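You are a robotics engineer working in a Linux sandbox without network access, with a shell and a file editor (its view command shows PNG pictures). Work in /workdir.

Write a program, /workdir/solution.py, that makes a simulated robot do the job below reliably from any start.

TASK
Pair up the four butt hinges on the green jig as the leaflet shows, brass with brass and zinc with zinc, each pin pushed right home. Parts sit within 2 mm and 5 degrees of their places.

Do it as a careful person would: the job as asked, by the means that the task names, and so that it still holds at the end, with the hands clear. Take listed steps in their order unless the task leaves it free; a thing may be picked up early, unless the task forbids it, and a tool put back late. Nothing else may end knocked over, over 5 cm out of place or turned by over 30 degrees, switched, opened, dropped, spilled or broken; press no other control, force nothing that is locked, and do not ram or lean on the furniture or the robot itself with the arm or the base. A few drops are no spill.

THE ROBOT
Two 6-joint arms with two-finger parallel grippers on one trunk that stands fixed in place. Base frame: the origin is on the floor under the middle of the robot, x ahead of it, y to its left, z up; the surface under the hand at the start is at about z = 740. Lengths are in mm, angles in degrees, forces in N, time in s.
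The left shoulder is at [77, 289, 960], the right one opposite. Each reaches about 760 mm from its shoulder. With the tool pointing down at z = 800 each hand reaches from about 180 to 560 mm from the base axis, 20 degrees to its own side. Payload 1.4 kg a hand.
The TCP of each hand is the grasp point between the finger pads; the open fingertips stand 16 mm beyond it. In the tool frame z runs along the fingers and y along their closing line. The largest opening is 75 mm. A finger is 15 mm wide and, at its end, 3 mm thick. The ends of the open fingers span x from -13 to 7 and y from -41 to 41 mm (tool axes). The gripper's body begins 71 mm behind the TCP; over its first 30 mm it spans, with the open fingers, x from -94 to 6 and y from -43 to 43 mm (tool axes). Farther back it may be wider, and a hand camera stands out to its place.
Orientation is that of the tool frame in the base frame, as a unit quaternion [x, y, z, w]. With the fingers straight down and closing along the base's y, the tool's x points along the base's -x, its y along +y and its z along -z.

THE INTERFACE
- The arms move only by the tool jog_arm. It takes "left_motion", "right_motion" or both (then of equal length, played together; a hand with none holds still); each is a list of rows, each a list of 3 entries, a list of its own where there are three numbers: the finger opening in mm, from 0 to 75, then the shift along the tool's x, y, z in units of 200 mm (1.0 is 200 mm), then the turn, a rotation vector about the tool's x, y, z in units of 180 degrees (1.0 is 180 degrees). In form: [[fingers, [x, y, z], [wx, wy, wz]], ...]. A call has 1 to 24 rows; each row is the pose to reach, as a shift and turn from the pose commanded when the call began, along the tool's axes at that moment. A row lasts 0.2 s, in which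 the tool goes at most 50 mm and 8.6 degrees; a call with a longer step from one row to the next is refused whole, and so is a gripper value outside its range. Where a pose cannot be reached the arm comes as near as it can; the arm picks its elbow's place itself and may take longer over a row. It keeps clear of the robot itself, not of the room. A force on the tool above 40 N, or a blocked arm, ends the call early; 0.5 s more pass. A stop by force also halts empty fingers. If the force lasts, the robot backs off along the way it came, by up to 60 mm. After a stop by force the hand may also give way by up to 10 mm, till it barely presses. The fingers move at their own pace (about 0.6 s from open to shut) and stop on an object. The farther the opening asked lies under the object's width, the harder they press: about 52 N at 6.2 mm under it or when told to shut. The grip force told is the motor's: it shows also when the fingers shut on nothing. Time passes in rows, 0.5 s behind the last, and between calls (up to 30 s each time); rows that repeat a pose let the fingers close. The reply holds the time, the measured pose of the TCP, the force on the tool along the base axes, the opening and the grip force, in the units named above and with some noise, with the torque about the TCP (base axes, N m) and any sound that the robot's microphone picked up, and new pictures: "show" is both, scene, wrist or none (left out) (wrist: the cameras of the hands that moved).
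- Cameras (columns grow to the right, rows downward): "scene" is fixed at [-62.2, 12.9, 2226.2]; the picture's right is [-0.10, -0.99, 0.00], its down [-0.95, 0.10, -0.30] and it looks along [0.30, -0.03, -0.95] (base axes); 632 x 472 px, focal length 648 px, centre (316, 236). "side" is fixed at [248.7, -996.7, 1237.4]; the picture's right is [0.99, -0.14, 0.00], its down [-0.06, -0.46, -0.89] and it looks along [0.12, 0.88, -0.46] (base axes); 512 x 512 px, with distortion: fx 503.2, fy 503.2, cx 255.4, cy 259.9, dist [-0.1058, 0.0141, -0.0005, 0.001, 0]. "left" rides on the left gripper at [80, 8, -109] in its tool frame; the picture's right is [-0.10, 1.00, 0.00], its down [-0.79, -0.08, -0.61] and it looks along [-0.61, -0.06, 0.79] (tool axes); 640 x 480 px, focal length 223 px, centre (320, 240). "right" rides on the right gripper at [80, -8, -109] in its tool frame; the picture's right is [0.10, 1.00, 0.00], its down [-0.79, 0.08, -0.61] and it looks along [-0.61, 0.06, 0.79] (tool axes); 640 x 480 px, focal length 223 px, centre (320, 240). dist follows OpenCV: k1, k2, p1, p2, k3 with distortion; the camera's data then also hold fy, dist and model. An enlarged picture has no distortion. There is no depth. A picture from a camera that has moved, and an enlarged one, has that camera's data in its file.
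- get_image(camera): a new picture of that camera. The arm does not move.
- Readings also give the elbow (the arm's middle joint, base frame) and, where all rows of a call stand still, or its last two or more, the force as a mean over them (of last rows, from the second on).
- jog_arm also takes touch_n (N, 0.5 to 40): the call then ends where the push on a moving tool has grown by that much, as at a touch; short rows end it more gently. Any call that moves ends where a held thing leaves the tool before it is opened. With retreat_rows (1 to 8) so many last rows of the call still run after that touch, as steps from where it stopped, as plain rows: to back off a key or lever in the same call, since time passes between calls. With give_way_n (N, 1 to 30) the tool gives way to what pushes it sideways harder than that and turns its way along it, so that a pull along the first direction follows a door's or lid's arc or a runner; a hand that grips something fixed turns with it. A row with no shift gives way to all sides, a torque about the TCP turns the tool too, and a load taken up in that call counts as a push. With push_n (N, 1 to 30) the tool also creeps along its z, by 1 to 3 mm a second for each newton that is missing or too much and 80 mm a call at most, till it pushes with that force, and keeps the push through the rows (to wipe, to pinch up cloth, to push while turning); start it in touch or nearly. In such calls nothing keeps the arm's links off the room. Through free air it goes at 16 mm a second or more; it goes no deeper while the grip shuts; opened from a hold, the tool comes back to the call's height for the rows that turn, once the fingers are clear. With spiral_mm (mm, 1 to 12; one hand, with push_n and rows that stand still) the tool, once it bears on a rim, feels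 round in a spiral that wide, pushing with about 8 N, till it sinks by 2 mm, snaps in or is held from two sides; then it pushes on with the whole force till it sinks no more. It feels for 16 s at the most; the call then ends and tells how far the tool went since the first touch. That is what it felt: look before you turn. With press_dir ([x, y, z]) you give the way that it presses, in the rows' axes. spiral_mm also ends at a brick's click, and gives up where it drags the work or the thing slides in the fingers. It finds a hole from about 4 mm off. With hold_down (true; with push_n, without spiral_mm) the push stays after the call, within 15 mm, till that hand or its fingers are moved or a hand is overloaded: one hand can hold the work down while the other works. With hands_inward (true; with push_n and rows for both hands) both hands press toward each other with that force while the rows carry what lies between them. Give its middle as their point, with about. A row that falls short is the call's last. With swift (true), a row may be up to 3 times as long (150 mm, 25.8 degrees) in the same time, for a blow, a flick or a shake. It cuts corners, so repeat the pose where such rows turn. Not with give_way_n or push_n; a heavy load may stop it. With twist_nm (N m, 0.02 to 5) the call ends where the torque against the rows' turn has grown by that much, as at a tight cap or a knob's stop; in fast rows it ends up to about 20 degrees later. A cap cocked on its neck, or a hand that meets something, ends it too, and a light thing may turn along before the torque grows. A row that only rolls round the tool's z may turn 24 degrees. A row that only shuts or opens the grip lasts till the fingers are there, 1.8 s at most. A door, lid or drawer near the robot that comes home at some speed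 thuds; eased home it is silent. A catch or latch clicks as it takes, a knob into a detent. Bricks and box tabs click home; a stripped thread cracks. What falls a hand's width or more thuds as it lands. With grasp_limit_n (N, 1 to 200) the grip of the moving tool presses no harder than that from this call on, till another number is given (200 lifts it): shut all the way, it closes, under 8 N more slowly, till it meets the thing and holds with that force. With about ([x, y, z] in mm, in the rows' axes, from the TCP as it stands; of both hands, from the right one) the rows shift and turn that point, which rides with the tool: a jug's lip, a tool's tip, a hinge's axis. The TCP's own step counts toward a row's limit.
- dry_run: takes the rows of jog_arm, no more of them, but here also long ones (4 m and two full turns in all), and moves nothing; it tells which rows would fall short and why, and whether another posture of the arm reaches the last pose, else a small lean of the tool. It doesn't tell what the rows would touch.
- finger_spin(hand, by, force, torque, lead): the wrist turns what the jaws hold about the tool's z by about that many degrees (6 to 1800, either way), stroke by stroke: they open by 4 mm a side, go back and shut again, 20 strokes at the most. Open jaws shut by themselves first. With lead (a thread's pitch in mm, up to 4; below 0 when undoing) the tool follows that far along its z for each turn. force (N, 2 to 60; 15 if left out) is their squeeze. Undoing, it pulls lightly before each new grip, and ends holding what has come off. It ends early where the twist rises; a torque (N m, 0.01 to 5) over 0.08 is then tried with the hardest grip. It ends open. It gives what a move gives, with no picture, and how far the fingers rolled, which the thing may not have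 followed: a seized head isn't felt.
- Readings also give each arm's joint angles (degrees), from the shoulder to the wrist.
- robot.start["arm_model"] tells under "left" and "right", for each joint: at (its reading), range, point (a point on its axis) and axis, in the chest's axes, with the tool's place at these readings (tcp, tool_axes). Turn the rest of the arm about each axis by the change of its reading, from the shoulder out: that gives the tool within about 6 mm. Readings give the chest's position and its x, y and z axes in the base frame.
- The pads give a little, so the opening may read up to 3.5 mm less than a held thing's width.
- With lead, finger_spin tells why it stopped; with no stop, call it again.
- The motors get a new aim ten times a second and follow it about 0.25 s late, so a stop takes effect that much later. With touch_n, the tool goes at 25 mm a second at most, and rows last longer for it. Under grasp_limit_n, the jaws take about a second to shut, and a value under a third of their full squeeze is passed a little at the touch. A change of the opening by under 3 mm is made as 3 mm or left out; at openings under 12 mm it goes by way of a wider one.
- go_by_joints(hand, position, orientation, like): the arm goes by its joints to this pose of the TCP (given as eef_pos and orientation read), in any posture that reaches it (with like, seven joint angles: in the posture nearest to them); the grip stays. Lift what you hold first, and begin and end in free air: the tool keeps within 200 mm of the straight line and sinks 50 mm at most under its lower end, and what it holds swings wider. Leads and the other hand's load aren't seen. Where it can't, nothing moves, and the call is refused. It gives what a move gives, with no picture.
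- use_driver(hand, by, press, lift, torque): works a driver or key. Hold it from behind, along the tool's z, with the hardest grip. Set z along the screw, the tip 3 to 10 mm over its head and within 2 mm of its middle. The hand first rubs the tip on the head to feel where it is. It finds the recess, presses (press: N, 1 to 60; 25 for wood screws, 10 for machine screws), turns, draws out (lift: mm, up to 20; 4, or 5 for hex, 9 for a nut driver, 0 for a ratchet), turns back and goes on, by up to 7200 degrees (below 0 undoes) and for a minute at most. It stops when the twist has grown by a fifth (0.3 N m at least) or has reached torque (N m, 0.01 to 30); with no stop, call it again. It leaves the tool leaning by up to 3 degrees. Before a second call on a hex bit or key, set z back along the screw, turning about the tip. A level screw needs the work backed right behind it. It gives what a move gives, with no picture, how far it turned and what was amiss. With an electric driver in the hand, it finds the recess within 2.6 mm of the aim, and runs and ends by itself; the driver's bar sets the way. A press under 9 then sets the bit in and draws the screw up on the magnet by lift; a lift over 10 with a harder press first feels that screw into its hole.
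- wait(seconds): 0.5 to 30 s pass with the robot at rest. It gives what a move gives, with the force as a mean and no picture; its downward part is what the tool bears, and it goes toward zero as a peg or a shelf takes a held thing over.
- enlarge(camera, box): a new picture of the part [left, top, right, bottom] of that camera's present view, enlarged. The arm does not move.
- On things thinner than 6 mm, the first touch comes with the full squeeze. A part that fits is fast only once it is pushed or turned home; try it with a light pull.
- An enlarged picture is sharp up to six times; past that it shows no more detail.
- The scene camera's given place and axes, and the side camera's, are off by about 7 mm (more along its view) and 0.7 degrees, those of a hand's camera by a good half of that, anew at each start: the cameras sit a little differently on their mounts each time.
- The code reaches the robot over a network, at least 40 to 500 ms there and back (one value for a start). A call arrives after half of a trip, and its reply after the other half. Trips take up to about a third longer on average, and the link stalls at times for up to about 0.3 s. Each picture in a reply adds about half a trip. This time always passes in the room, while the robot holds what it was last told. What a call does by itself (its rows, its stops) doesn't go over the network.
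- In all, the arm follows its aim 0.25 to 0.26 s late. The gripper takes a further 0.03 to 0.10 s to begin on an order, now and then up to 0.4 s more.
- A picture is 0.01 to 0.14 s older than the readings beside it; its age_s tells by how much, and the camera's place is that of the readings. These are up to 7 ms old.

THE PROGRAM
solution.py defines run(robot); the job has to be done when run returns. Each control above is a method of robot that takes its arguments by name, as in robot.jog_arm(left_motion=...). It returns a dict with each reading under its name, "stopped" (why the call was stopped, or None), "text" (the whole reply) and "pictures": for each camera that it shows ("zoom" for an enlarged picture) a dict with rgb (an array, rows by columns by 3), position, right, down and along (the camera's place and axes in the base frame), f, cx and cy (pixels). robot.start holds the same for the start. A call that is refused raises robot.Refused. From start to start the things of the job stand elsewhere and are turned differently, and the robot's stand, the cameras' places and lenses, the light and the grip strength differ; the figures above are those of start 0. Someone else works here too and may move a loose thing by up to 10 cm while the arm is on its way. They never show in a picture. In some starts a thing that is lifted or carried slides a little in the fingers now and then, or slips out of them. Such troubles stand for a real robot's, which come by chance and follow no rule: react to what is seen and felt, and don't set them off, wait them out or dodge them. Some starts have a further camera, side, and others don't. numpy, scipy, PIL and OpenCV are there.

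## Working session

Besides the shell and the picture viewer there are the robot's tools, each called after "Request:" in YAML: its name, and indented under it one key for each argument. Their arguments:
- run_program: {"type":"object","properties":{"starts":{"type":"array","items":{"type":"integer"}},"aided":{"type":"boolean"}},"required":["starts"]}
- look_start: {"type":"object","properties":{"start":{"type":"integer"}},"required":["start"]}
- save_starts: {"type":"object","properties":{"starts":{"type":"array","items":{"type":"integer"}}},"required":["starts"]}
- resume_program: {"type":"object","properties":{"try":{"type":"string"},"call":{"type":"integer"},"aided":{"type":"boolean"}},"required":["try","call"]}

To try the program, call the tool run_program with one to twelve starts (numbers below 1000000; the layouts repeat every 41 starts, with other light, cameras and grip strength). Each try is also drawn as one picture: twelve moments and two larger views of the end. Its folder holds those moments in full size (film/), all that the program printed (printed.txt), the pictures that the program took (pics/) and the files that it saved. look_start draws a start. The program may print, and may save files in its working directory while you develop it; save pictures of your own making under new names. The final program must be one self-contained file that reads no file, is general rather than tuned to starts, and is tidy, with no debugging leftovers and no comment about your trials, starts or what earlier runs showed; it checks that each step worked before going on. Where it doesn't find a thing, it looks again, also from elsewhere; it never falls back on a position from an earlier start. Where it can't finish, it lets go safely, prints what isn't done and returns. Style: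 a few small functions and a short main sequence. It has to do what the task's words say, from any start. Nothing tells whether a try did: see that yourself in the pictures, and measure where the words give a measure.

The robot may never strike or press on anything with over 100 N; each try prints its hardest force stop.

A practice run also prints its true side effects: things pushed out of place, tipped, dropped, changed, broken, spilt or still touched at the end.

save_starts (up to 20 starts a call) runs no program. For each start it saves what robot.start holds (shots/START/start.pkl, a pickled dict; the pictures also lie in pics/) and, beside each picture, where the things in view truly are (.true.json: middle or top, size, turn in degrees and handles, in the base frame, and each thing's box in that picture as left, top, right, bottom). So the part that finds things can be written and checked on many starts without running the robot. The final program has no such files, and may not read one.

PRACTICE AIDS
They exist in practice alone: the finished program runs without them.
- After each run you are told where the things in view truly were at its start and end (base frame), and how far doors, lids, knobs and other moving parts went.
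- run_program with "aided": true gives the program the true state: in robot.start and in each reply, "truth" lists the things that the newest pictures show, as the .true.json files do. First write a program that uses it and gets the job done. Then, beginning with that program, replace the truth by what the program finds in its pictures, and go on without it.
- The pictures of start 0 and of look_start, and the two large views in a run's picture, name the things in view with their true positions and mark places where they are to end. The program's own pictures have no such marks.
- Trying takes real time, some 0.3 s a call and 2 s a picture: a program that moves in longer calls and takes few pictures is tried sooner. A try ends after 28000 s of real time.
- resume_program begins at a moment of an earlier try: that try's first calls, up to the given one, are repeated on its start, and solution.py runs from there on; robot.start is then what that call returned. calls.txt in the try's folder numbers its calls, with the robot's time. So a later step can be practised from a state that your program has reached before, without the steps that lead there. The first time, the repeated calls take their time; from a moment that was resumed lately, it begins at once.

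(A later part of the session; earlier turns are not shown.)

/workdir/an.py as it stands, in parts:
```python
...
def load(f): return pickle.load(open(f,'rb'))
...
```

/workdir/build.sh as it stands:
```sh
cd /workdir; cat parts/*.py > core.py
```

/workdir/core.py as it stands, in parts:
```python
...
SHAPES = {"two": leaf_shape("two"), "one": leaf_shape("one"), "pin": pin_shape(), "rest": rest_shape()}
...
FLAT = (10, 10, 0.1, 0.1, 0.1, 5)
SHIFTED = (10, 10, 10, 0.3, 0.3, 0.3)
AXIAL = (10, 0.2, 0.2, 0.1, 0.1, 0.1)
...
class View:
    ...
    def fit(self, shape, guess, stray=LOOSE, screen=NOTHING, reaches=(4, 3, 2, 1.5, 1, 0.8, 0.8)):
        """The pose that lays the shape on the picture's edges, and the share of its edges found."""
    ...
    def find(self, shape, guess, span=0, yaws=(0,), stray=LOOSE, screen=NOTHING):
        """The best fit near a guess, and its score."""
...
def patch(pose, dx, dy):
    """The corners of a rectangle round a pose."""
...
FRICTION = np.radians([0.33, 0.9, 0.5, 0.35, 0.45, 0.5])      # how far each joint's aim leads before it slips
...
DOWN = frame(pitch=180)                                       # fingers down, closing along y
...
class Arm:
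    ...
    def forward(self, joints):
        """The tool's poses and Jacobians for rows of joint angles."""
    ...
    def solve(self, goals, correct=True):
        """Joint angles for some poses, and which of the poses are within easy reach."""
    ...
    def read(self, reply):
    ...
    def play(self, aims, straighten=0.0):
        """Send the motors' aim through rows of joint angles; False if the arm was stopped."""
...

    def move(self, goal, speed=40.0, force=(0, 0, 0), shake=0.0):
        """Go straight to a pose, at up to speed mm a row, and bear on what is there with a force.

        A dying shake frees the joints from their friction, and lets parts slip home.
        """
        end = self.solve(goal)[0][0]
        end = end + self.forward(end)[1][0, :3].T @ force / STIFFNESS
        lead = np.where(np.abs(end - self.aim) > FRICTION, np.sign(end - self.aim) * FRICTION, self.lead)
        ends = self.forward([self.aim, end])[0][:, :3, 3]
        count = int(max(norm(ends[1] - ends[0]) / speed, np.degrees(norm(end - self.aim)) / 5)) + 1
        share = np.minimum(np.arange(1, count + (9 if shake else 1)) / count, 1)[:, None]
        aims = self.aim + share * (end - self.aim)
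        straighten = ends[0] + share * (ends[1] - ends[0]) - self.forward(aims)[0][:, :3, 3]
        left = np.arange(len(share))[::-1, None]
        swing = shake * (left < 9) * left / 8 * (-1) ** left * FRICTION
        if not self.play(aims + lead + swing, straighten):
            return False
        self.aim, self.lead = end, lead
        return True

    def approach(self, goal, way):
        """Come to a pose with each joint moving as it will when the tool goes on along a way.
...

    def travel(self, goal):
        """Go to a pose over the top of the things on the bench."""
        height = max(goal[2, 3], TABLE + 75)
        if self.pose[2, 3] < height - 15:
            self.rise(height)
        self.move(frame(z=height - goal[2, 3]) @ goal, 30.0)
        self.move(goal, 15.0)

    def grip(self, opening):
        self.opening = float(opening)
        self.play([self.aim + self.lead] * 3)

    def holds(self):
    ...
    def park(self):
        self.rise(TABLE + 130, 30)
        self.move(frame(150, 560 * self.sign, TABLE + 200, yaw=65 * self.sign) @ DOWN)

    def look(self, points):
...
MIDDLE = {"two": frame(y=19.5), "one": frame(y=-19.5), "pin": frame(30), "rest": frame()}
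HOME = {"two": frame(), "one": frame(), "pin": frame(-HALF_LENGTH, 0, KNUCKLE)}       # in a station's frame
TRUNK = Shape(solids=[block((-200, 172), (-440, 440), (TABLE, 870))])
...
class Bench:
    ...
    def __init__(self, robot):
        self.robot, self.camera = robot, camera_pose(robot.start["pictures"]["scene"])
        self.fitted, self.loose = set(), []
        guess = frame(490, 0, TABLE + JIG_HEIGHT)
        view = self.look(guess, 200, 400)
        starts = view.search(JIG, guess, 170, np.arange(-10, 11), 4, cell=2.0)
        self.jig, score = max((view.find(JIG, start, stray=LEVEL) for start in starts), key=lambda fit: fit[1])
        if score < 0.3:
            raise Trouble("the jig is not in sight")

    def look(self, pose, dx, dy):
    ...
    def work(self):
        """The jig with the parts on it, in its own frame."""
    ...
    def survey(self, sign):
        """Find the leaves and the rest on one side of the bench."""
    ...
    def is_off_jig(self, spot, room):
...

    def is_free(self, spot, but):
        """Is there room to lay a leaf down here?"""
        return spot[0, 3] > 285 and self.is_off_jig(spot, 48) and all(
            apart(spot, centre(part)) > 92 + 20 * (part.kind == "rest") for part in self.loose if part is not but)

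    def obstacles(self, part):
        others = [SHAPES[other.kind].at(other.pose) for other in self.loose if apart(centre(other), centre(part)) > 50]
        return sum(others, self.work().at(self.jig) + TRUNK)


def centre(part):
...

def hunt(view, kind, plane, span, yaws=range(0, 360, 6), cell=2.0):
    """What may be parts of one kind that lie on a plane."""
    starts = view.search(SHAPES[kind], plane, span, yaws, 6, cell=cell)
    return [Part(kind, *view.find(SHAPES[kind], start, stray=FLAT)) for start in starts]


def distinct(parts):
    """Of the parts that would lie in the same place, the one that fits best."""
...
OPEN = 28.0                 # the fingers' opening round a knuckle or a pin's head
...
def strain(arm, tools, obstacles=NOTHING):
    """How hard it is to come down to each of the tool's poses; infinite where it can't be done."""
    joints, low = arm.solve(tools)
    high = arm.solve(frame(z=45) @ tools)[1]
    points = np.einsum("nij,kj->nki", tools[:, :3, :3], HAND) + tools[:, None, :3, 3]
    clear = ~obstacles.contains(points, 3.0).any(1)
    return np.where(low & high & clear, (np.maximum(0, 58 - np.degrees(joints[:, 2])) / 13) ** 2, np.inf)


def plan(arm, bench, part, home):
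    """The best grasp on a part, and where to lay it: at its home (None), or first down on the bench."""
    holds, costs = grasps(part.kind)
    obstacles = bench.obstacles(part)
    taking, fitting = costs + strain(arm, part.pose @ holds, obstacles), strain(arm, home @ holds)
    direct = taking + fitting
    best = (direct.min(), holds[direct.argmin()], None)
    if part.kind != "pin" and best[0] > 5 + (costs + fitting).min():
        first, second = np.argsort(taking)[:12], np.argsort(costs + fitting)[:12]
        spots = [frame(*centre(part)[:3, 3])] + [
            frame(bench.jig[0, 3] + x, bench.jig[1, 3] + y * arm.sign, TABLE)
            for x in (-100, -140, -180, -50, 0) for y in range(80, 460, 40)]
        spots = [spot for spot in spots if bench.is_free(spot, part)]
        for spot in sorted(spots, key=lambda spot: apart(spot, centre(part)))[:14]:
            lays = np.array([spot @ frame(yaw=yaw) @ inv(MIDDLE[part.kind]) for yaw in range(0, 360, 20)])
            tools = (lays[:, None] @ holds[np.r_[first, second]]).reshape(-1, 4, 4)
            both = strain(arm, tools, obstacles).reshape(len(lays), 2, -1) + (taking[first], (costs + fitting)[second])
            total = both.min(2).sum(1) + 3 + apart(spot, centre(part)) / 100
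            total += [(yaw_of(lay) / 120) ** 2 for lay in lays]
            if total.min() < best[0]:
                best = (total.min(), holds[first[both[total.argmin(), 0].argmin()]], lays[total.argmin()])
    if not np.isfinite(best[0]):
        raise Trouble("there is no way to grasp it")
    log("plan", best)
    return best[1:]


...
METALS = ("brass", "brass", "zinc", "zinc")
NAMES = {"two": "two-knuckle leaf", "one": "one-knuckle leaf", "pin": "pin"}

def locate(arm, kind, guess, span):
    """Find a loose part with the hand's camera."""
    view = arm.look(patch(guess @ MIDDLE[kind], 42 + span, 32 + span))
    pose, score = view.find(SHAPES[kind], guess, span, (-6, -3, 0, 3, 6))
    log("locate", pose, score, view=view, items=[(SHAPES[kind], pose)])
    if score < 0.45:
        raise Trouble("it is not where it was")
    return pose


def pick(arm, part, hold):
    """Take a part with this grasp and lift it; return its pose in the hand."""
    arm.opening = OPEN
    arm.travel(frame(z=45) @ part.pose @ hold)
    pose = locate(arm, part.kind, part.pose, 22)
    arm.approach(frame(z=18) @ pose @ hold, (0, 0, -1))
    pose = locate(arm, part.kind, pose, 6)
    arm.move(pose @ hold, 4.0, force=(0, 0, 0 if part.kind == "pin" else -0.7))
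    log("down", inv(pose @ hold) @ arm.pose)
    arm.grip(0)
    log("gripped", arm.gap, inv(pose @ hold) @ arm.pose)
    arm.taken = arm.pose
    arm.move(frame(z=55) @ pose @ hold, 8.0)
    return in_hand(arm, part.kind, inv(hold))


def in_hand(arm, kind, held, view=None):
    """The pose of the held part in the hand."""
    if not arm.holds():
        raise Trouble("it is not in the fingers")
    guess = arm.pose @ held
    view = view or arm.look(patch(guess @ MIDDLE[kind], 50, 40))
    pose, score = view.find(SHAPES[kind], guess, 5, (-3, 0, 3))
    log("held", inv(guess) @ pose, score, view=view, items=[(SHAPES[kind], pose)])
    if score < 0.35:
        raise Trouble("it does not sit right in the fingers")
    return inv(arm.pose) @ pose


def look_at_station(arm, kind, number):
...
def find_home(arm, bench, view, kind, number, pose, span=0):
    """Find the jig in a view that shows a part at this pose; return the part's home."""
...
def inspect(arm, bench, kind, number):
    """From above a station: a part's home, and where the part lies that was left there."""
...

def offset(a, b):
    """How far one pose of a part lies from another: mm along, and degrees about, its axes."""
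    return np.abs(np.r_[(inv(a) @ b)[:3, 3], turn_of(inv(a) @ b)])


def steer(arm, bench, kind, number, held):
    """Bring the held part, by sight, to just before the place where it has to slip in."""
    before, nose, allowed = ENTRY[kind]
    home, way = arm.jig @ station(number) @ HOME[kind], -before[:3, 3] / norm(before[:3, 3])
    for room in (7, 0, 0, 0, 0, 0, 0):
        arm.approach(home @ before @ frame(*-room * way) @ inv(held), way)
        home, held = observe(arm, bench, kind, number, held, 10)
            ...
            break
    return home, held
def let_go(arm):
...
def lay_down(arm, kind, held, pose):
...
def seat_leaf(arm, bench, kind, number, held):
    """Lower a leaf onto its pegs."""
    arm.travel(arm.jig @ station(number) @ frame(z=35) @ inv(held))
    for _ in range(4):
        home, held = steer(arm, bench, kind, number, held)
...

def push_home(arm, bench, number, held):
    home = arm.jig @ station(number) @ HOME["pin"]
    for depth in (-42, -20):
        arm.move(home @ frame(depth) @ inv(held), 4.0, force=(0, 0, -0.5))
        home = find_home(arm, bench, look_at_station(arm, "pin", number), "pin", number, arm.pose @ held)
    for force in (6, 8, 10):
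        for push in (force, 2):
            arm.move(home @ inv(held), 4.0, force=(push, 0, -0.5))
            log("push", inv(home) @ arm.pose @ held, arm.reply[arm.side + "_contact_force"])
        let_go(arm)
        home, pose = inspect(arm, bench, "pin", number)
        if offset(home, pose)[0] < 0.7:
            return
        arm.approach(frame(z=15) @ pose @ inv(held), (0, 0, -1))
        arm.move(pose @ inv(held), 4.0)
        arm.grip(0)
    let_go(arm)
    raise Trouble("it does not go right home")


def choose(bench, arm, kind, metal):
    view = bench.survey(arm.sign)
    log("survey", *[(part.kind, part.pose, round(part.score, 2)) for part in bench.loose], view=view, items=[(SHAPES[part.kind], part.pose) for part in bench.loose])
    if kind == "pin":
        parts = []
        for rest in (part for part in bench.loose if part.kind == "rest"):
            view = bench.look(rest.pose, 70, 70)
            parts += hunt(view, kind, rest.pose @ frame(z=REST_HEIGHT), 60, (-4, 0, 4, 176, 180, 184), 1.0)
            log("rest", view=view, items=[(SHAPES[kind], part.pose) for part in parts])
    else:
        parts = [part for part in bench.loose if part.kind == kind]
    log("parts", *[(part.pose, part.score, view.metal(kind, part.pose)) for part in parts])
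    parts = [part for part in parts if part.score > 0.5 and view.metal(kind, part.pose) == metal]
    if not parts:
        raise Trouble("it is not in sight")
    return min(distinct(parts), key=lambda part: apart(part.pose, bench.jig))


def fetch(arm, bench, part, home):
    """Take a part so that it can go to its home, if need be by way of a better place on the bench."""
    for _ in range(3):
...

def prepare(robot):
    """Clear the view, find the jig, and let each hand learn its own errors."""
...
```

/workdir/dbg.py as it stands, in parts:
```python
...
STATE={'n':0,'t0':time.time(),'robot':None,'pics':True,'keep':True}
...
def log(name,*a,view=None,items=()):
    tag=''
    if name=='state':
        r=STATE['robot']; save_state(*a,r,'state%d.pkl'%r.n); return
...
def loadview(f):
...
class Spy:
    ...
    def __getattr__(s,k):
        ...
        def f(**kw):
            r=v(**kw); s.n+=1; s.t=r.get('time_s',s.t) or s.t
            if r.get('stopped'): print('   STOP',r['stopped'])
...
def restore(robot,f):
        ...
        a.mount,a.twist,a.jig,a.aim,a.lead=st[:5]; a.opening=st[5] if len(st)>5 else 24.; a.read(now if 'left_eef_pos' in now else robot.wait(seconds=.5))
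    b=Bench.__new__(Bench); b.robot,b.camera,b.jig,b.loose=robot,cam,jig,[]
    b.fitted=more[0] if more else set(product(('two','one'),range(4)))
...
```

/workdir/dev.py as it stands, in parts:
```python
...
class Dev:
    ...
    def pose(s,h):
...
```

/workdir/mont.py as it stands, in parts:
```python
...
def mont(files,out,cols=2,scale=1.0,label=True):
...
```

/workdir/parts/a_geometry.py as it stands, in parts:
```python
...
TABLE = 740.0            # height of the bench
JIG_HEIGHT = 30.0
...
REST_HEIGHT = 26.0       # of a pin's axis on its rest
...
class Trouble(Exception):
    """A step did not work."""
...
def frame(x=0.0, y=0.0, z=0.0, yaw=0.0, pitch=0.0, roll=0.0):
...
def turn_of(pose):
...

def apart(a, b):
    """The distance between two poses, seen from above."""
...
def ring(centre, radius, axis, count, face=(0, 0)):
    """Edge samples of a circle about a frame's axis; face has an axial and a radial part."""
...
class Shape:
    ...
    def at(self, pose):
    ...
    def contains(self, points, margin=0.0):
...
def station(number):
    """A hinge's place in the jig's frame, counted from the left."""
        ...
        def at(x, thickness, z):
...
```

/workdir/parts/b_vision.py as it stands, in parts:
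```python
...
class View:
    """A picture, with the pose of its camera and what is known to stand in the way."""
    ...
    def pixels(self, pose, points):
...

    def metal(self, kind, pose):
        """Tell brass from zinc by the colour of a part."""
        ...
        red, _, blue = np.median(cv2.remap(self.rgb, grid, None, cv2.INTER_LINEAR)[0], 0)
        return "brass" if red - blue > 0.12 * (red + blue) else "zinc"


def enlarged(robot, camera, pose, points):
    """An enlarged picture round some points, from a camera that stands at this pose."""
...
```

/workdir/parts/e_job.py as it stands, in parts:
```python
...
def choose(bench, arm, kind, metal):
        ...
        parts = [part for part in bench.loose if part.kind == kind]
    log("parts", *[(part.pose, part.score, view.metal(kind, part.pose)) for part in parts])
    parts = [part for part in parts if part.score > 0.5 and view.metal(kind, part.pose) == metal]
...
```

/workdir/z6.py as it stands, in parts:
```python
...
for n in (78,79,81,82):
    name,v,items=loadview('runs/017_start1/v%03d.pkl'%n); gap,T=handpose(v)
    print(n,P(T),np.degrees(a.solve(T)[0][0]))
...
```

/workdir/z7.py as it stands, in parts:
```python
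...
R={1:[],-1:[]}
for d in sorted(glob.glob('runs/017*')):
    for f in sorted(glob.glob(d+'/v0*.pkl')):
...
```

```bash
cd /workdir && python3 - <<'E'
s=open('parts/b_vision.py').read()
old=s[s.index("    def metal("):s.index("def enlarged(")]
new='''    def metal(self, shape, pose):
        """Tell brass from zinc by the colour of a part's round faces, where they do not glare."""
        skin = np.vstack([ring(middle, radius, 0, 16, (0, 1))
                          for a, b, radius in shape.rods for middle in np.linspace(a, b, 8)[1:-1]])
        sight = (inv(pose) @ self.pose)[:3, 3] - skin[:, :3]
        spots = self.pixels(pose, skin[(sight * skin[:, 6:]).sum(1) > 0.7 * norm(sight, axis=1), :3])
        red, _, blue = cv2.remap(self.rgb, spots.astype(np.float32)[None], None, cv2.INTER_LINEAR)[0].T + 1.0
        return "brass" if np.median(((red - blue) / (red + blue))[red <= np.median(red)]) > 0.17 else "zinc"


'''
s=s.replace(old,new); open('parts/b_vision.py','w').write(s)
s=open('parts/e_job.py').read()
s=s.replace("view.metal(kind,","view.metal(SHAPES[kind],"); open('parts/e_job.py','w').write(s)
E
sh build.sh; cat > z8.py <<'E'
from dbg import *
import glob,inspect as I,textwrap
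src=textwrap.dedent(I.getsource(View.metal)).replace('"brass" if ','').replace(' > 0.17 else "zinc"',''); exec(src)
for d in sorted(glob.glob('runs/017*')):
    o=[]
    for f in sorted(glob.glob(d+'/v*.pkl')):
        if pickle.load(open(f,'rb'))[0]!='rest': continue
        name,v,items=loadview(f); sh,pose,_=items[0]; o.append('%s%.2f'%('LR'[int(pose[1,3]<0)],metal(v,sh,pose)))
    print(d,o)
E
python3 z8.py; awk '/c157 =====/,/c227 =====/' runs/017_start4/out.txt | grep -e home -e inspect | cut -c1-120
```

```text
runs/017_start1 ['L0.62']
runs/017_start2 ['L0.61', 'L0.62', 'R0.03', 'R0.03']
runs/017_start4 ['L0.55', 'L0.57', 'R0.02', 'R0.00']
runs/017_start9 ['L0.55', 'L0.55', 'R-0.01', 'R-0.02']
 347 c172 home #88 (0.7 4.1 22.9|y-0.0 p0.2 r0.2) 0.68 (482.7 -56.5 771.4|y-0.3 p-0.1 r0.0)
 351 c174 home #90 (-1.4 0.3 17.6|y-0.0 p0.1 r0.0) 0.69 (482.6 -56.8 771.8|y-0.3 p-0.1 r-0.1)
 354 c176 home #92 (0.2 0.3 15.9|y-0.1 p0.1 r0.1) 0.69 (482.7 -56.5 771.6|y-0.3 p-0.1 r0.0)
 357 c178 home #94 (0.9 -0.7 14.2|y0.1 p-0.5 r-0.2) 0.66 (482.9 -56.9 771.0|y-0.3 p0.0 r-0.1)
 363 c181 home #96 (-0.1 -0.4 24.1|y0.0 p-0.1 r-0.0) 0.69 (482.9 -56.7 772.2|y-0.3 p-0.1 r-0.1)
 366 c183 home #98 (0.9 0.5 18.8|y-0.1 p0.0 r-0.2) 0.69 (483.2 -56.8 772.3|y-0.2 p-0.0 r-0.1)
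 369 c185 home #100 (1.3 -2.2 22.2|y0.1 p-0.4 r-0.4) 0.69 (482.9 -56.9 771.7|y-0.3 p-0.0 r-0.1)
 373 c187 home #102 (-0.9 1.1 14.3|y0.2 p0.6 r0.4) 0.69 (482.7 -56.7 771.7|y-0.2 p-0.1 r-0.0)
 376 c189 home #104 (0.3 0.2 19.6|y-0.1 p-0.1 r0.1) 0.68 (482.8 -56.8 771.8|y-0.3 p-0.1 r-0.1)
 379 c191 home #106 (-0.5 -0.2 13.7|y-0.2 p0.1 r0.0) 0.61 (482.9 -56.9 770.9|y-0.3 p-0.0 r-0.1)
 386 c194 home #108 (-1.8 0.3 22.0|y-0.2 p0.5 r0.3) 0.69 (482.7 -56.5 771.9|y-0.2 p-0.0 r-0.1)
 389 c196 home #110 (2.3 -0.6 20.4|y-0.0 p-0.2 r-0.4) 0.68 (482.8 -56.7 772.1|y-0.3 p-0.1 r-0.1)
 392 c198 home #112 (-2.6 1.1 15.3|y-0.0 p0.1 r0.5) 0.69 (482.8 -56.8 771.7|y-0.2 p-0.0 r-0.0)
 396 c200 home #114 (1.6 -0.5 19.6|y-0.4 p-0.0 r-0.2) 0.68 (483.0 -56.8 772.0|y-0.3 p-0.1 r-0.0)
 399 c202 home #116 (0.9 -1.0 20.5|y0.4 p-0.2 r-0.4) 0.68 (482.8 -56.6 771.9|y-0.3 p0.0 r0.0)
 403 c204 home #118 (-0.2 -0.1 17.1|y-0.0 p-0.1 r0.0) 0.68 (482.8 -56.7 771.8|y-0.3 p-0.1 r-0.1)
 406 c206 home #120 (-0.9 -0.0 14.3|y-0.0 p0.3 r0.3) 0.65 (482.8 -56.6 770.5|y-0.4 p-0.1 r-0.0)
 411 c209 home #122 (-1.1 0.5 22.1|y-0.2 p0.3 r0.3) 0.68 (482.8 -56.7 771.8|y-0.2 p-0.1 r-0.0)
 415 c211 home #124 (1.9 -1.2 21.6|y0.1 p-0.2 r-0.3) 0.68 (482.8 -56.8 772.0|y-0.3 p0.0 r-0.1)
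 418 c213 home #126 (-1.7 1.1 14.4|y-0.0 p0.2 r0.5) 0.67 (482.6 -56.9 771.9|y-0.3 p0.0 r-0.2)
 422 c215 home #128 (1.0 -0.3 18.1|y-0.0 p0.1 r-0.2) 0.69 (482.7 -56.6 771.9|y-0.2 p-0.1 r-0.1)
 425 c217 home #130 (-0.8 0.6 18.5|y-0.1 p0.2 r0.2) 0.69 (482.8 -56.7 771.5|y-0.2 p-0.1 r0.0)
 428 c219 home #132 (-0.1 -0.1 17.5|y0.1 p0.2 r0.0) 0.68 (482.6 -56.7 771.7|y-0.3 p-0.0 r-0.1)
 432 c221 home #134 (-0.1 0.0 0.4|y0.4 p-0.1 r0.3) 0.67 (482.8 -56.7 771.6|y-0.4 p-0.1 r-0.1)
 436 c224 home #135 (-0.5 -0.9 0.1|y-0.0 p0.2 r0.0) 0.70 (483.3 -55.8 771.5|y-0.3 p-0.3 r-0.1)
 436 c224 inspect #136 (-0.1 0.0 0.1|y0.4 p-0.0 r0.1) 0.66
```

```bash
cd /workdir && cat > desc.py <<'E'
import sys,glob,re,numpy as np
rows={'two':[],'one':[],'pin':[]}; errs={'two':[],'one':[],'pin':[]}
for pat in sys.argv[1:]:
  for d in sorted(glob.glob('runs/%s*'%pat)):
    kind=None; prev=None; pc=0; k=0
    for l in open(d+'/out.txt'):
        w=l.split()
        if len(w)<3: continue
        if w[2]=='=====': kind=w[3]; prev=None; k=0
        if w[2]=='home':
            v=[float(x) for x in re.findall(r'-?\d+\.\d',l[l.index('('):l.index(')')])]
            c=int(w[1][1:])
            if kind=='pin': low=v[0]>-75
            else: low=v[2]<(6.2 if kind=='two' else 14.45) and prev is not None and abs(prev[0])<1.2 and k>=2 and (v[2]<3 or abs(prev[2]-(10 if kind=='two' else 18))<3)
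            if low and prev is not None: rows[kind].append((d[-6:],prev,v)); prev=None; k=0
            elif not low and (v[2]>6 or kind=='pin'):
                prev=v; errs[kind].append((k,v)); k+=1
for kind in rows:
    r=rows[kind]; ok=[(v[2]<1.6 if kind!='pin' else v[0]>-68) for _,p,v in r]
    print(kind,len(r),'ok',sum(ok),'| failed:',' '.join('(%.1f,%.1f,%.0f>%.1f,%.1f,%.1f)'%(*p[:3],*v[:3]) for (d,p,v),o in zip(r,ok) if not o))
    for k in range(5):
        e=np.array([v[:3] for kk,v in errs[kind] if kk==k])
        if len(e)>2: print('   pass',k,len(e),'mean',e.mean(0).round(1),'sd',e.std(0).round(1))
E
python3 desc.py 017; grep -A1 -e 'push' runs/017_start2/out.txt | grep -e inspect -e push | head -9 | cut -c1-120
```

```text
two 16 ok 15 | failed: (-0.8,-0.4,8>-0.4,0.0,2.4)
   pass 0 16 mean [-2.  -1.  13.7] sd [2.2 2.6 3.6]
   pass 1 16 mean [-0.5  0.   9.5] sd [1.2 0.8 2. ]
   pass 2 6 mean [ 0.5  0.4 11.4] sd [1.5 0.5 1.8]
   pass 3 4 mean [ 0.5 -0.4 10.1] sd [0.8 0.6 0.8]
one 19 ok 12 | failed: (0.3,0.2,18>-1.1,0.6,14.0) (0.2,0.3,16>0.9,-0.7,14.2) (0.3,0.2,20>-0.5,-0.2,13.7) (-0.2,-0.1,17>-0.9,-0.0,14.3) (0.5,-1.0,17>1.0,-0.3,14.4) (-0.3,0.1,18>-1.2,-1.0,14.4) (-0.0,-0.2,18>-0.9,-0.0,14.1)
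   pass 0 20 mean [-1.4  0.7 23.1] sd [1.8 1.9 2.4]
   pass 1 20 mean [ 0.1 -0.4 18.6] sd [1.6 1.1 2.2]
   pass 2 17 mean [-0.2  0.3 17.6] sd [1.6 1.  2.5]
   pass 3 12 mean [ 0.1 -0.  18.4] sd [1.  0.6 2.6]
   pass 4 10 mean [ 0.2  0.1 19.1] sd [1.  0.5 1.5]
pin 13 ok 13 | failed: 
   pass 0 13 mean [-90.9  -0.4  -1.1] sd [1.8 2.7 1.7]
   pass 1 13 mean [-81.3   0.4  -0. ] sd [1.  0.8 0.5]
   pass 2 4 mean [-80.6  -0.3   0. ] sd [2.  0.8 0.2]
 668 c348 push  (0.6 0.7 2.8|y0.6 p-0.2 r0.2) [-9.20 0.60 1.40]
 670 c349 push  (-1.1 -0.5 1.8|y0.2 p-0.0 r0.1) [-3.30 0.90 2.10]
 684 c356 push  (0.9 3.3 0.6|y0.3 p0.6 r0.8) [-8.90 0.70 1.30]
 687 c357 push  (-1.5 1.8 -0.7|y-0.1 p0.7 r0.6) [-2.50 -0.10 3.40]
 704 c364 push  (2.4 3.1 2.7|y1.1 p-0.1 r-0.2) [-9.40 -0.10 -4.90]
 707 c365 push  (-0.8 1.2 0.8|y0.5 p0.2 r-0.1) [-0.20 -1.60 1.70]
 776 c394 push  (-0.5 0.3 2.3|y0.0 p0.5 r0.3) [-9.10 -0.30 0.90]
 778 c395 push  (-2.2 -0.2 0.9|y-0.3 p0.5 r0.3) [-1.60 -0.80 2.90]
 841 c425 push  (1.4 -2.5 1.6|y-0.0 p-0.2 r-0.8) [-15.90 -4.30 1.00]
```

```bash
cd /workdir && cat > z9.py <<'E'
from dbg import *
from mont import mont
import glob,re
ims=[]
for d in sorted(glob.glob('runs/%s*'%sys.argv[1])):
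    kind=None
    for l in open(d+'/out.txt'):
        w=l.split()
        if len(w)>3 and w[2]=='=====': kind=w[3]
        if len(w)>3 and w[2]=='inspect' and kind=='pin':
            name,v,items=loadview(d+'/v%03d.pkl'%int(w[3][1:]))
            c=v.pixels(items[0][1],[(0,0,7)])[0].astype(int)
            im=v.rgb[max(0,c[1]-45):c[1]+45,c[0]-32:c[0]+32,::-1]
            im=cv2.resize(im,None,fx=3,fy=3,interpolation=cv2.INTER_CUBIC); cv2.putText(im,d[-1]+' '+w[4],(3,20),0,.6,(0,0,255),2); ims.append(im)
mont(ims,'m.png',8,1.0)
E
python3 z9.py 017
```

```text
(no output)
```

View /workdir/m.png

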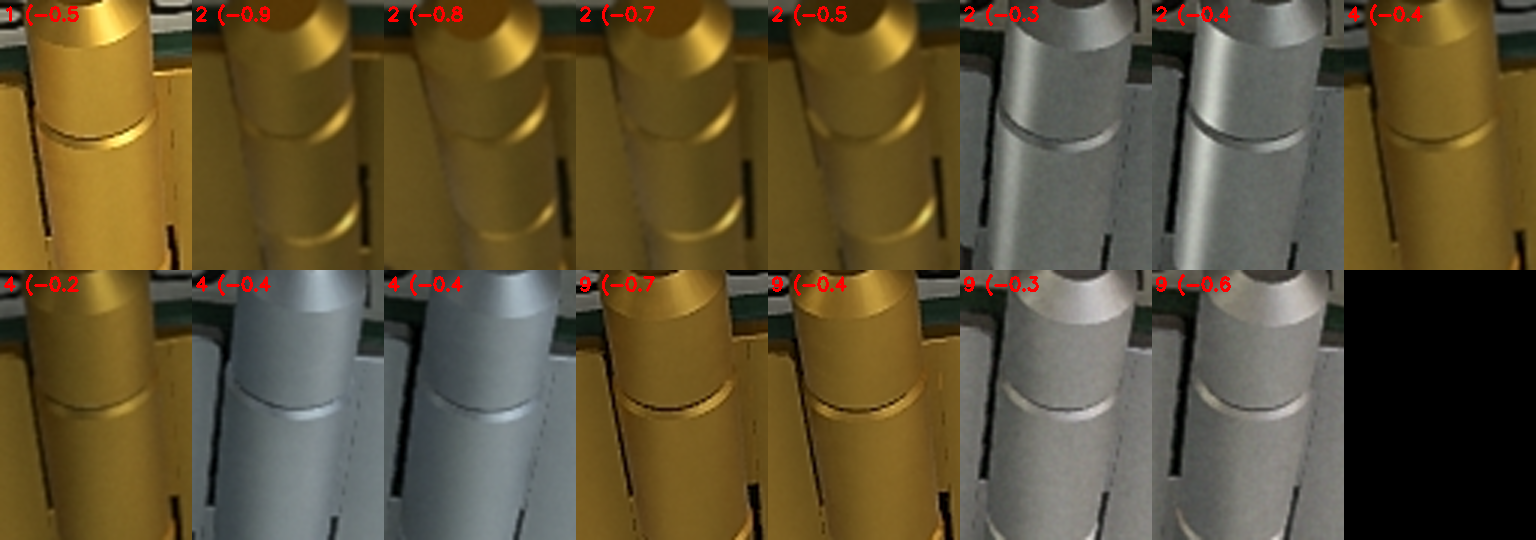

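```bash
cd /workdir && cat > slides.py <<'E'
import sys,glob,re,numpy as np
for d in sorted(glob.glob('runs/%s*'%sys.argv[1])):
    first=False; F=[]; o=[]; loc=[]; G=[]
    for l in open(d+'/out.txt'):
        w=l.split()
        if len(w)<3: continue
        if w[2]=='=====': kind=w[3]+w[4]
        if w[2] in('held','down'): v=np.array([float(x) for x in re.findall(r'-?\d+\.\d',l[l.index('('):l.index(')')])])
        if w[2]=='gripped': first=True
        if w[2]=='down': G.append(v)
        if w[2]=='held':
            if first: F.append(v)
            elif np.abs(v[:3]).max()>1.2 or np.abs(v[3:]).max()>1.5: o.append('%s%s %s'%(kind,w[3],v))
            first=False
    print(d,'first held max',np.abs(F).max(0),'sd',np.std(F,0).round(1)); print('   ','\n    '.join(o[:12]))
E
python3 slides.py 017
```

```text
runs/017_start1 first held max [2.  0.3 1.6 0.8 0.6 0.4] sd [1.  0.2 0.8 0.3 0.3 0.2]
    
runs/017_start2 first held max [3.1 0.3 3.  1.  0.7 0.8] sd [1.3 0.1 1.2 0.4 0.3 0.3]
    pin1#179 [-1.9  0.2  0.4 -0.2  0.6 -0. ]
runs/017_start4 first held max [3.5 0.4 3.5 2.5 0.7 0.8] sd [1.3 0.2 1.7 0.9 0.3 0.3]
    
runs/017_start9 first held max [2.2 0.3 4.5 1.3 2.8 1.1] sd [1.1 0.2 1.6 0.5 0.8 0.4]
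    
```

```bash
cd /workdir && python3 - <<'E'
s=open('parts/c_arm.py').read()
old=s[s.index("        straighten = ends[0]"):s.index("        left = np.arange(len(share))")]
new='''        straighten = self.skirt(ends[0] + share * (ends[1] - ends[0]), ends) - self.forward(aims)[0][:, :3, 3]
'''
s=s.replace(old,new)
s=s.replace('''    def move(self, goal, speed=40.0, force=(0, 0, 0), shake=0.0):
        """Go straight to a pose, at up to speed mm a row, and bear on what is there with a force.

        A dying shake frees the joints from their friction, and lets parts slip home.
        """''','''    def skirt(self, points, ends):
        """Bend a path so that it comes no nearer to the shoulder than its ends are."""
        out, room = (points - self.pivots[0]) * (1, 1, 0), min(330, *norm((ends - self.pivots[0])[:, :2], axis=1))
        return points + out * np.maximum(0, room / norm(out, axis=1, keepdims=True) - 1)

    def move(self, goal, speed=40.0, force=(0, 0, 0)):
        """Go straight to a pose, at up to speed mm a row, and bear on what is there with a force."""''')
s=s.replace("share = np.minimum(np.arange(1, count + (9 if shake else 1)) / count, 1)[:, None]","share = np.arange(1, count + 1)[:, None] / count")
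s=s.replace('''        left = np.arange(len(share))[::-1, None]
        swing = shake * (left < 9) * left / 8 * (-1) ** left * FRICTION
        if not self.play(aims + lead + swing, straighten):
            return False
        self.aim, self.lead = end, lead
        return True
''','''        if self.play(aims + lead, straighten):
            self.aim, self.lead = end, lead
''')
old=s[s.index("    def travel("):s.index("    def grip(")]
new='''    def reach(self, goal, speed):
        """Move through free air, and make sure that the hand gets there."""
        for _ in range(2):
            self.move(goal, speed)
            if self.reply["stopped"]:
                raise Trouble(self.reply["stopped"])
            if norm((self.pose - goal)[:3, 3]) < 25:
                return
            log("   STOP short", inv(goal) @ self.pose, self.reply["text"][:300])
            self.aim = self.joints
        raise Trouble("the hand does not get there")

    def travel(self, goal):
        """Go to a pose over the top of the things on the bench."""
        height = max(goal[2, 3], TABLE + 80)
        if self.pose[2, 3] < height - 15:
            self.rise(height)
        self.reach(frame(z=height - goal[2, 3]) @ goal, 30.0)
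        if height > goal[2, 3]:
            self.reach(goal, 15.0)

'''
s=s.replace(old,new)
s=s.replace('''        self.rise(TABLE + 130, 30)
''','''        self.aim = self.joints
        self.rise(TABLE + 130, 30)
''')
open('parts/c_arm.py','w').write(s)

s=open('parts/b_vision.py').read()
s=s.replace("SHIFTED = ","TILTED = (10, 10, 0.1, 10, 10, 5)\nSHIFTED = ")
open('parts/b_vision.py','w').write(s)

s=open('parts/d_bench.py').read()
s=s.replace("self.fitted, self.loose = set(), []","self.fitted, self.loose, self.lost = set(), [], None")
s=s.replace('''def hunt(view, kind, plane, span, yaws=range(0, 360, 6), cell=2.0):''','''def hunt(view, kind, plane, span, yaws=range(0, 360, 6), cell=2.0, stray=FLAT):''')
s=s.replace("view.find(SHAPES[kind], start, stray=FLAT)) for start in starts]","view.find(SHAPES[kind], start, stray=stray)) for start in starts]")
s=s.replace('''    def obstacles(self, part):''','''    def strays(self, view, kind, spot):
        """Parts that have fallen near a spot, on the bench or on the jig."""
        homes = [self.jig @ station(number) @ HOME[kind] @ MIDDLE[kind] for done, number in self.fitted if done == kind]
        found = []
        for level in (0, JIG_HEIGHT + 4):
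            plane = frame(*spot[:2, 3], TABLE + level + 6 * (kind == "pin"))
            parts = hunt(view, kind, plane, 110, range(0, 360, 4), 1.5, TILTED)
            found += [part for part in parts if self.is_off_jig(centre(part), 0) == (level == 0)]
        return [part for part in found if all(norm(offset(home, centre(part))[[0, 1, 5]]) > 12 for home in homes)]

    def obstacles(self, part):''')
s=s.replace("return sum(others, self.work().at(self.jig) + TRUNK)","return sum(others, self.work().at(self.jig))")
s=s.replace('''    clear = ~obstacles.contains(points, 3.0).any(1)
    return np.where(low & high & clear, (np.maximum(0, 58 - np.degrees(joints[:, 2])) / 13) ** 2, np.inf)''','''    stretch = (np.maximum(0, 58 - np.degrees(joints[:, 2])) / 13) ** 2
    touches = obstacles.contains(points, 2.0).sum(1) + obstacles.contains(points, -2.0).sum(1)
    return np.where(low & high & ~TRUNK.contains(points, 3.0).any(1), stretch + 20 * touches, np.inf)''')
open('parts/d_bench.py','w').write(s)

s=open('parts/a_geometry.py').read()
s=s.replace('''def apart(a, b):''','''def offset(a, b):
    """How far one pose lies from another: mm along, and degrees about, its axes."""
    return np.abs(np.r_[(inv(a) @ b)[:3, 3], turn_of(inv(a) @ b)])


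def apart(a, b):''')
open('parts/a_geometry.py','w').write(s)

s=open('parts/e_job.py').read()
s=s.replace(s[s.index("def offset("):s.index("def steer(")],"")
s=s.replace(s[s.index("def locate("):s.index("def in_hand(")],'''def locate(arm, kind, guess, span):
    """Find a loose part with the hand's camera, also if it leans on something."""
    view, fits = arm.look(patch(guess @ MIDDLE[kind], 42 + span, 32 + span)), []
    leans = [(0, 0), (18, 0), (-18, 0)] + ([(32, 0), (-32, 0)] if kind == "pin" else [(0, 18), (0, -18)])
    for rise, (pitch, roll) in product((0, 12, -12), leans):
        start = guess @ MIDDLE[kind] @ frame(z=rise, pitch=pitch, roll=roll) @ inv(MIDDLE[kind])
        fits.append(view.find(SHAPES[kind], start, span, (-6, -3, 0, 3, 6)))
        if fits[-1][1] > 0.62:
            break
    pose, score = max(fits, key=lambda fit: fit[1])
    log("locate", pose, score, len(fits), view=view, items=[(SHAPES[kind], pose)])
    if score < 0.5:
        raise Trouble("it is not where it was")
    return pose


def pick(arm, kind, pose, hold):
    """Take a part with this grasp and lift it; return its pose in the hand."""
    arm.approach(frame(z=18) @ pose @ hold, (0, 0, -1))
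    pose = locate(arm, kind, pose, 6)
    arm.move(pose @ hold, 4.0, force=(0, 0, 0 if kind == "pin" else -0.7))
    log("down", inv(pose @ hold) @ arm.pose)
    arm.grip(0)
    log("gripped", arm.gap, inv(pose @ hold) @ arm.pose)
    arm.taken = arm.pose
    arm.move(frame(z=60) @ pose @ hold, 8.0)
    return in_hand(arm, kind, inv(hold))


''')
s=s.replace("frame(z=35) @ inv(held))\n    for _ in range(4):","frame(z=40) @ inv(held))\n    for _ in range(7):")
s=s.replace(s[s.index("def push_home("):s.index("def prepare(")],'''def push_home(arm, bench, number, held):
    """Push a pin that has started in its bore, till its head is seen against the knuckle."""
    home = arm.jig @ station(number) @ HOME["pin"]
    for depth in (-42, -20):
        arm.move(home @ frame(depth) @ inv(held), 4.0, force=(0, 0, -0.5))
        home = find_home(arm, bench, look_at_station(arm, "pin", number), "pin", number, arm.pose @ held)
    for force in (6, 8, 10):
        for push in (force, 3):
            if arm.holds():
                arm.move(home @ inv(held), 4.0, force=(push, 0, -0.5))
        let_go(arm)
        home, pose = inspect(arm, bench, "pin", number)
        if offset(home, pose)[0] < 1.0:
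            return
        arm.approach(frame(z=18) @ pose @ inv(held), (0, 0, -1))
        arm.move(pose @ inv(held), 4.0)
        arm.grip(0)
    let_go(arm)
    print(f"Not done: the pin of station {number + 1} is in its bore, but not right home")


def sightings(arm, bench, kind):
    """Views in which to seek a part, the likeliest first, and what each of them seems to show."""
    view = bench.survey(arm.sign)
    log("survey", *[(part.kind, part.pose, round(part.score, 2)) for part in bench.loose], view=view, items=[(SHAPES[part.kind], part.pose) for part in bench.loose])
    if bench.lost is not None:
        close = bench.look(bench.lost, 140, 140)
        yield close, bench.strays(close, kind, bench.lost)
    yield view, [part for part in bench.loose if part.kind == kind]
    for rest in (part for part in bench.loose if (part.kind, kind) == ("rest", "pin")):
        close = bench.look(rest.pose, 70, 70)
        yield close, hunt(close, kind, rest.pose @ frame(z=REST_HEIGHT), 60, (-4, 0, 4, 176, 180, 184), 1.0)
    spots = [frame(x, y * arm.sign, TABLE) for y in (250, 50, 450) for x in (340, 520, 700)]
    for spot in spots:
        close = bench.look(spot, 140, 140)
        yield close, bench.strays(close, kind, spot)
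    for spot in spots:
        if arm.solve(frame(z=170) @ spot @ DOWN)[1][0]:
            arm.opening = 75.0
            arm.travel(frame(z=170) @ spot @ DOWN)
            close = arm.look(patch(spot, 140, 140))
            yield close, bench.strays(close, kind, spot)


def choose(arm, bench, kind, metal):
    for view, parts in sightings(arm, bench, kind):
        parts = distinct(parts)
        log("parts", *[(part.pose, part.score, view.metal(SHAPES[kind], part.pose)) for part in parts if part.score > 0.3], view=view, items=[(SHAPES[kind], part.pose) for part in parts if part.score > 0.3])
        parts = [part for part in parts if part.score > 0.5 and view.metal(SHAPES[kind], part.pose) == metal]
        if parts:
            return min(parts, key=lambda part: apart(part.pose, bench.jig if bench.lost is None else bench.lost))
    raise Trouble("it is not in sight")


def fetch(arm, bench, part, home):
    """Take a part so that it can go to its home, if need be by way of a better place on the bench."""
    bench.loose = [other for other in bench.loose if other.kind == "rest" or apart(centre(other), centre(part)) > 30]
    for _ in range(5):
        hold, lay = plan(arm, bench, part, home)
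        arm.opening = OPEN
        arm.travel(frame(z=45) @ part.pose @ hold)
        pose = locate(arm, part.kind, part.pose, 22)
        if offset(part.pose, pose)[2:].max() < 10:
            held = pick(arm, part.kind, pose, hold)
            if lay is None:
                return held
            lay_down(arm, part.kind, held, pose := lay)
        part = part._replace(pose=pose)
    raise Trouble("there is no good way to grasp it")


def withdraw(arm):
    """Put back what the hand still holds, and take the hand out of the way."""
    if arm.holds():
        arm.rise(TABLE + 80)
        arm.move(frame(z=60) @ arm.taken, 20.0)
        arm.move(arm.taken, 6.0, force=(0, 0, -1.0))
    if arm.opening == 0:
        let_go(arm)
    spot = arm.pose
    arm.park()
    return spot


def fit_part(arm, bench, kind, number):
    """Bring one part to its place on the jig, trying again where a step does not work."""
    bench.lost = None
    for _ in range(6):
        try:
            log("=====", kind, number)
            part = choose(arm, bench, kind, METALS[number])
            held = fetch(arm, bench, part, arm.jig @ station(number) @ HOME[kind])
            (seat_pin if kind == "pin" else seat_leaf)(arm, bench, kind, number, held)
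            return bench.fitted.add((kind, number))
        except Trouble as trouble:
            print(f"station {number + 1}, {METALS[number]} {NAMES[kind]}: {trouble}")
        finally:
            bench.lost = frame(*withdraw(arm)[:2, 3], TABLE)


''')
open('parts/e_job.py','w').write(s)

s=open('dbg.py').read()
s=s.replace("b.robot,b.camera,b.jig,b.loose=robot,cam,jig,[]","b.robot,b.camera,b.jig,b.loose,b.lost=robot,cam,jig,[],None")
s=s.replace("""            r=v(**kw); s.n+=1;""","""            if k=='jog_arm' and STATE.get('slip') and (r:=STATE['slip'](s,kw)): return r
            r=v(**kw); s.n+=1;""")
open('dbg.py','w').write(s)
E
sed -i 's/def is_free(self, spot, but):/def is_free(self, spot):/; s/ for part in self.loose if part is not but)/ for part in self.loose)/; s/bench.is_free(spot, part)/bench.is_free(spot)/' parts/d_bench.py
sh build.sh && python3 -m pyflakes core.py 2>/dev/null | grep -v "'log'" ; python3 -c "import dbg"; sed -n '/^def plan/,/^# ---/p' core.py
```

```text
def plan(arm, bench, part, home):
    """The best grasp on a part, and where to lay it: at its home (None), or first down on the bench."""
    holds, costs = grasps(part.kind)
    obstacles = bench.obstacles(part)
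    taking, fitting = costs + strain(arm, part.pose @ holds, obstacles), strain(arm, home @ holds)
    direct = taking + fitting
    best = (direct.min(), holds[direct.argmin()], None)
    if part.kind != "pin" and best[0] > 5 + (costs + fitting).min():
        first, second = np.argsort(taking)[:12], np.argsort(costs + fitting)[:12]
        spots = [frame(*centre(part)[:3, 3])] + [
            frame(bench.jig[0, 3] + x, bench.jig[1, 3] + y * arm.sign, TABLE)
            for x in (-100, -140, -180, -50, 0) for y in range(80, 460, 40)]
        spots = [spot for spot in spots if bench.is_free(spot)]
        for spot in sorted(spots, key=lambda spot: apart(spot, centre(part)))[:14]:
            lays = np.array([spot @ frame(yaw=yaw) @ inv(MIDDLE[part.kind]) for yaw in range(0, 360, 20)])
            tools = (lays[:, None] @ holds[np.r_[first, second]]).reshape(-1, 4, 4)
            both = strain(arm, tools, obstacles).reshape(len(lays), 2, -1) + (taking[first], (costs + fitting)[second])
            total = both.min(2).sum(1) + 3 + apart(spot, centre(part)) / 100
            total += [(yaw_of(lay) / 120) ** 2 for lay in lays]
            if total.min() < best[0]:
                best = (total.min(), holds[first[both[total.argmin(), 0].argmin()]], lays[total.argmin()])
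    if not np.isfinite(best[0]):
        raise Trouble("there is no way to grasp it")
    log("plan", best)
    return best[1:]


# ---------------------------------------------------------------- handling the parts
```

```bash
cd /workdir && python3 - <<'E'
s=open('parts/d_bench.py').read()
s=s.replace("self.fitted, self.loose, self.lost = set(), [], None","self.fitted, self.loose = set(), []")
s=s.replace("spots = [frame(*centre(part)[:3, 3])] + [","spots = [frame(*centre(part)[:2, 3], TABLE)] + [")
open('parts/d_bench.py','w').write(s)
s=open('parts/e_job.py').read()
s=s.replace("def sightings(arm, bench, kind):","def sightings(arm, bench, kind, lost):")
s=s.replace("""    if bench.lost is not None:
        close = bench.look(bench.lost, 140, 140)
        yield close, bench.strays(close, kind, bench.lost)""","""    if lost is not None:
        close = bench.look(lost, 140, 140)
        yield close, bench.strays(close, kind, lost)""")
s=s.replace("""def choose(arm, bench, kind, metal):
    for view, parts in sightings(arm, bench, kind):""","""def choose(arm, bench, kind, metal, lost):
    for view, parts in sightings(arm, bench, kind, lost):""")
s=s.replace("""bench.jig if bench.lost is None else bench.lost))
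    raise Trouble("it is not in sight")""","""bench.jig if lost is None else lost))
    return None""")
s=s.replace("    bench.lost = None\n    for _ in range(6):","    lost = None\n    for _ in range(6):")
s=s.replace("""            part = choose(arm, bench, kind, METALS[number])
""","""            part = choose(arm, bench, kind, METALS[number], lost)
            if part is None:
                return
""")
s=s.replace("            return bench.fitted.add((kind, number))\n","            bench.fitted.add((kind, number))\n            return\n")
s=s.replace("bench.lost = frame(*withdraw(arm)[:2, 3], TABLE)","lost = withdraw(arm)")
s=s.replace('''and take the hand out of the way."""''','''and take the hand out of the way; return where it left off."""''')
s=s.replace("    spot = arm.pose\n","    spot = frame(*arm.pose[:2, 3], TABLE)\n")
open('parts/e_job.py','w').write(s)
E
cat >> dbg.py <<'E'
def fake_slips(seed,which=None,ncalls=(1,2,2,2,3,4)):
    """dev only: open the fingers once per part at a random moment of carrying"""
    rng=np.random.default_rng(seed); S=dict(done=set(),left=None)
    def hook(s,kw):
        key=next(iter(kw)); rows=kw[key]; part=STATE.get('part')
        if rows[0][0]!=0: S['left']=None; return
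        if part in S['done'] or (which and part not in which) or max(np.abs(r[1]).max() for r in rows)<.01: return
        if S['left'] is None: S['left']=rng.choice(ncalls)
        S['left']-=1
        if S['left']>0: return
        S['done'].add(part); k=int(rng.integers(len(rows)//3,len(rows))); rows=rows[:min(k+1,18)]
        r=s.r.jog_arm(**{key:rows+[[22.]+rows[-1][1:]]*3+[[0.]+rows[-1][1:]]*3}); s.n+=1
        print('   FAKE SLIP at',r[key[:-6]+'eef_pos']); r=dict(r); r['stopped']='fake slip'; return r
    STATE['slip']=hook
E
sed -i "s/^    if name=='state':/    if name=='=====': STATE['part']=a\n    if name=='state':/" dbg.py
sh build.sh && python3 -c "import dbg" && cat > solution.py <<'E'
import sys,pickle; sys.path.insert(0,'/workdir')
from dbg import *
def run(robot):
    fake_slips(int(abs(robot.start['left_eef_pos'][0])*10))
    robot=Spy(robot)
    core.run(robot)
    print('real',time.time()-STATE['t0'])
E
```

```text
(no output)
```

Request:
run_program:
  starts: [1,3]

```text
start 1: the program ran to its end; ended at 1883 s after 907 calls; force stops 0; side effects: none; picture: runs/018_start1/film.png
truly, at the start (base frame, mm): brass two-knuckle leaf middle [327.0, 124.0, 747.0], turned -100.0 degrees; brass one-knuckle leaf middle [334.0, 300.0, 747.0], turned 114.0 degrees; brass hinge pin middle [557.0, 386.0, 766.0], turned -63.0 degrees; brass two-knuckle leaf middle [408.0, 469.0, 747.0], turned -79.0 degrees; brass one-knuckle leaf middle [292.0, 469.0, 747.0], turned 82.0 degrees; brass hinge pin middle [580.0, 342.0, 766.0], turned -63.0 degrees; zinc two-knuckle leaf middle [435.0, -255.0, 747.0], turned 166.0 degrees; zinc one-knuckle leaf middle [308.0, -151.0, 747.0], turned -71.0 degrees; zinc hinge pin middle [550.0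, -271.0, 766.0], turned -91.0 degrees; zinc two-knuckle leaf middle [575.0, -416.0, 747.0], turned -86.0 degrees; zinc one-knuckle leaf middle [327.0, -367.0, 747.0], turned 26.0 degrees; zinc hinge pin middle [549.0, -321.0, 766.0], turned -91.0 degrees; zinc pin rest middle [555.0, -296.0, 753.0], turned -91.0 degrees; brass pin rest middle [573.0, 367.0, 753.0], turned -63.0 degrees
truly, at the end (base frame, mm): brass two-knuckle leaf middle [485.0, 229.0, 777.0], turned -89.0 degrees; brass one-knuckle leaf middle [485.0, 190.0, 777.0], turned -90.0 degrees; brass hinge pin middle [477.0, 209.0, 777.0], turned -89.0 degrees; brass two-knuckle leaf middle [485.0, 123.0, 777.0], turned -89.0 degrees; brass one-knuckle leaf middle [485.0, 84.0, 777.0], turned -90.0 degrees; brass hinge pin middle [477.0, 103.0, 777.0], turned 90.0 degrees; zinc two-knuckle leaf middle [360.0, -24.0, 747.0], turned 51.0 degrees; zinc one-knuckle leaf middle [485.0, -128.0, 777.0], turned -90.0 degrees; zinc hinge pin middle [393.0, -5.0, 748.0], turned 134.0 degrees; zinc two-knuckle leaf middle [485.0, -90.0, 777.0], turned -90.0 degrees; zinc one-knuckle leaf middle [485.0, -22.0, 777.0], turned -90.0 degrees; zinc hinge pin middle [481.0, -3.0, 777.0], turned -90.0 degrees

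start 3: the program ran to its end; ended at 1360 s after 572 calls; force stops 0; side effects: none; picture: runs/018_start3/film.png
truly, at the start (base frame, mm): brass two-knuckle leaf middle [384.0, 165.0, 747.0], turned 134.0 degrees; brass one-knuckle leaf middle [269.0, 65.0, 747.0], turned 105.0 degrees; brass hinge pin middle [548.0, 252.0, 766.0], turned -59.0 degrees; brass two-knuckle leaf middle [411.0, 273.0, 747.0], turned -22.0 degrees; brass one-knuckle leaf middle [264.0, 271.0, 747.0], turned 39.0 degrees; brass hinge pin middle [574.0, 209.0, 766.0], turned -59.0 degrees; zinc two-knuckle leaf middle [386.0, -365.0, 747.0], turned 174.0 degrees; zinc one-knuckle leaf middle [306.0, -228.0, 747.0], turned -4.0 degrees; zinc hinge pin middle [541.0, -369.0, 766.0], turned -89.0 degrees; zinc two-knuckle leaf middle [457.0, -509.0, 747.0], turned -120.0 degrees; zinc one-knuckle leaf middle [278.0, -385.0, 747.0], turned -54.0 degrees; zinc hinge pin middle [542.0, -419.0, 766.0], turned -89.0 degrees; zinc pin rest middle [547.0, -394.0, 753.0], turned -89.0 degrees; butt hinge leaflet middle [641.0, -104.0, 873.0], turned -80.0 degrees; brass pin rest middle [566.0, 233.0, 753.0], turned -59.0 degrees
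truly, at the end (base frame, mm): brass two-knuckle leaf middle [435.0, 79.0, 777.0], turned -90.0 degrees; brass one-knuckle leaf middle [435.0, 40.0, 777.0], turned -90.0 degrees; brass hinge pin middle [427.0, 59.0, 777.0], turned -90.0 degrees; brass two-knuckle leaf middle [435.0, -28.0, 777.0], turned -91.0 degrees; brass one-knuckle leaf middle [435.0, -66.0, 777.0], turned -90.0 degrees; brass hinge pin middle [340.0, 92.0, 746.0], turned -83.0 degrees; zinc two-knuckle leaf middle [435.0, -134.0, 777.0], turned -89.0 degrees; zinc one-knuckle leaf middle [435.0, -172.0, 777.0], turned -90.0 degrees; zinc hinge pin middle [514.0, -367.0, 762.0], turned -111.0 degrees; zinc two-knuckle leaf middle [435.0, -240.0, 777.0], turned -90.0 degrees; zinc one-knuckle leaf middle [435.0, -278.0, 777.0], turned -90.0 degrees; zinc hinge pin middle [427.0, -153.0, 777.0], turned -89.0 degrees
```

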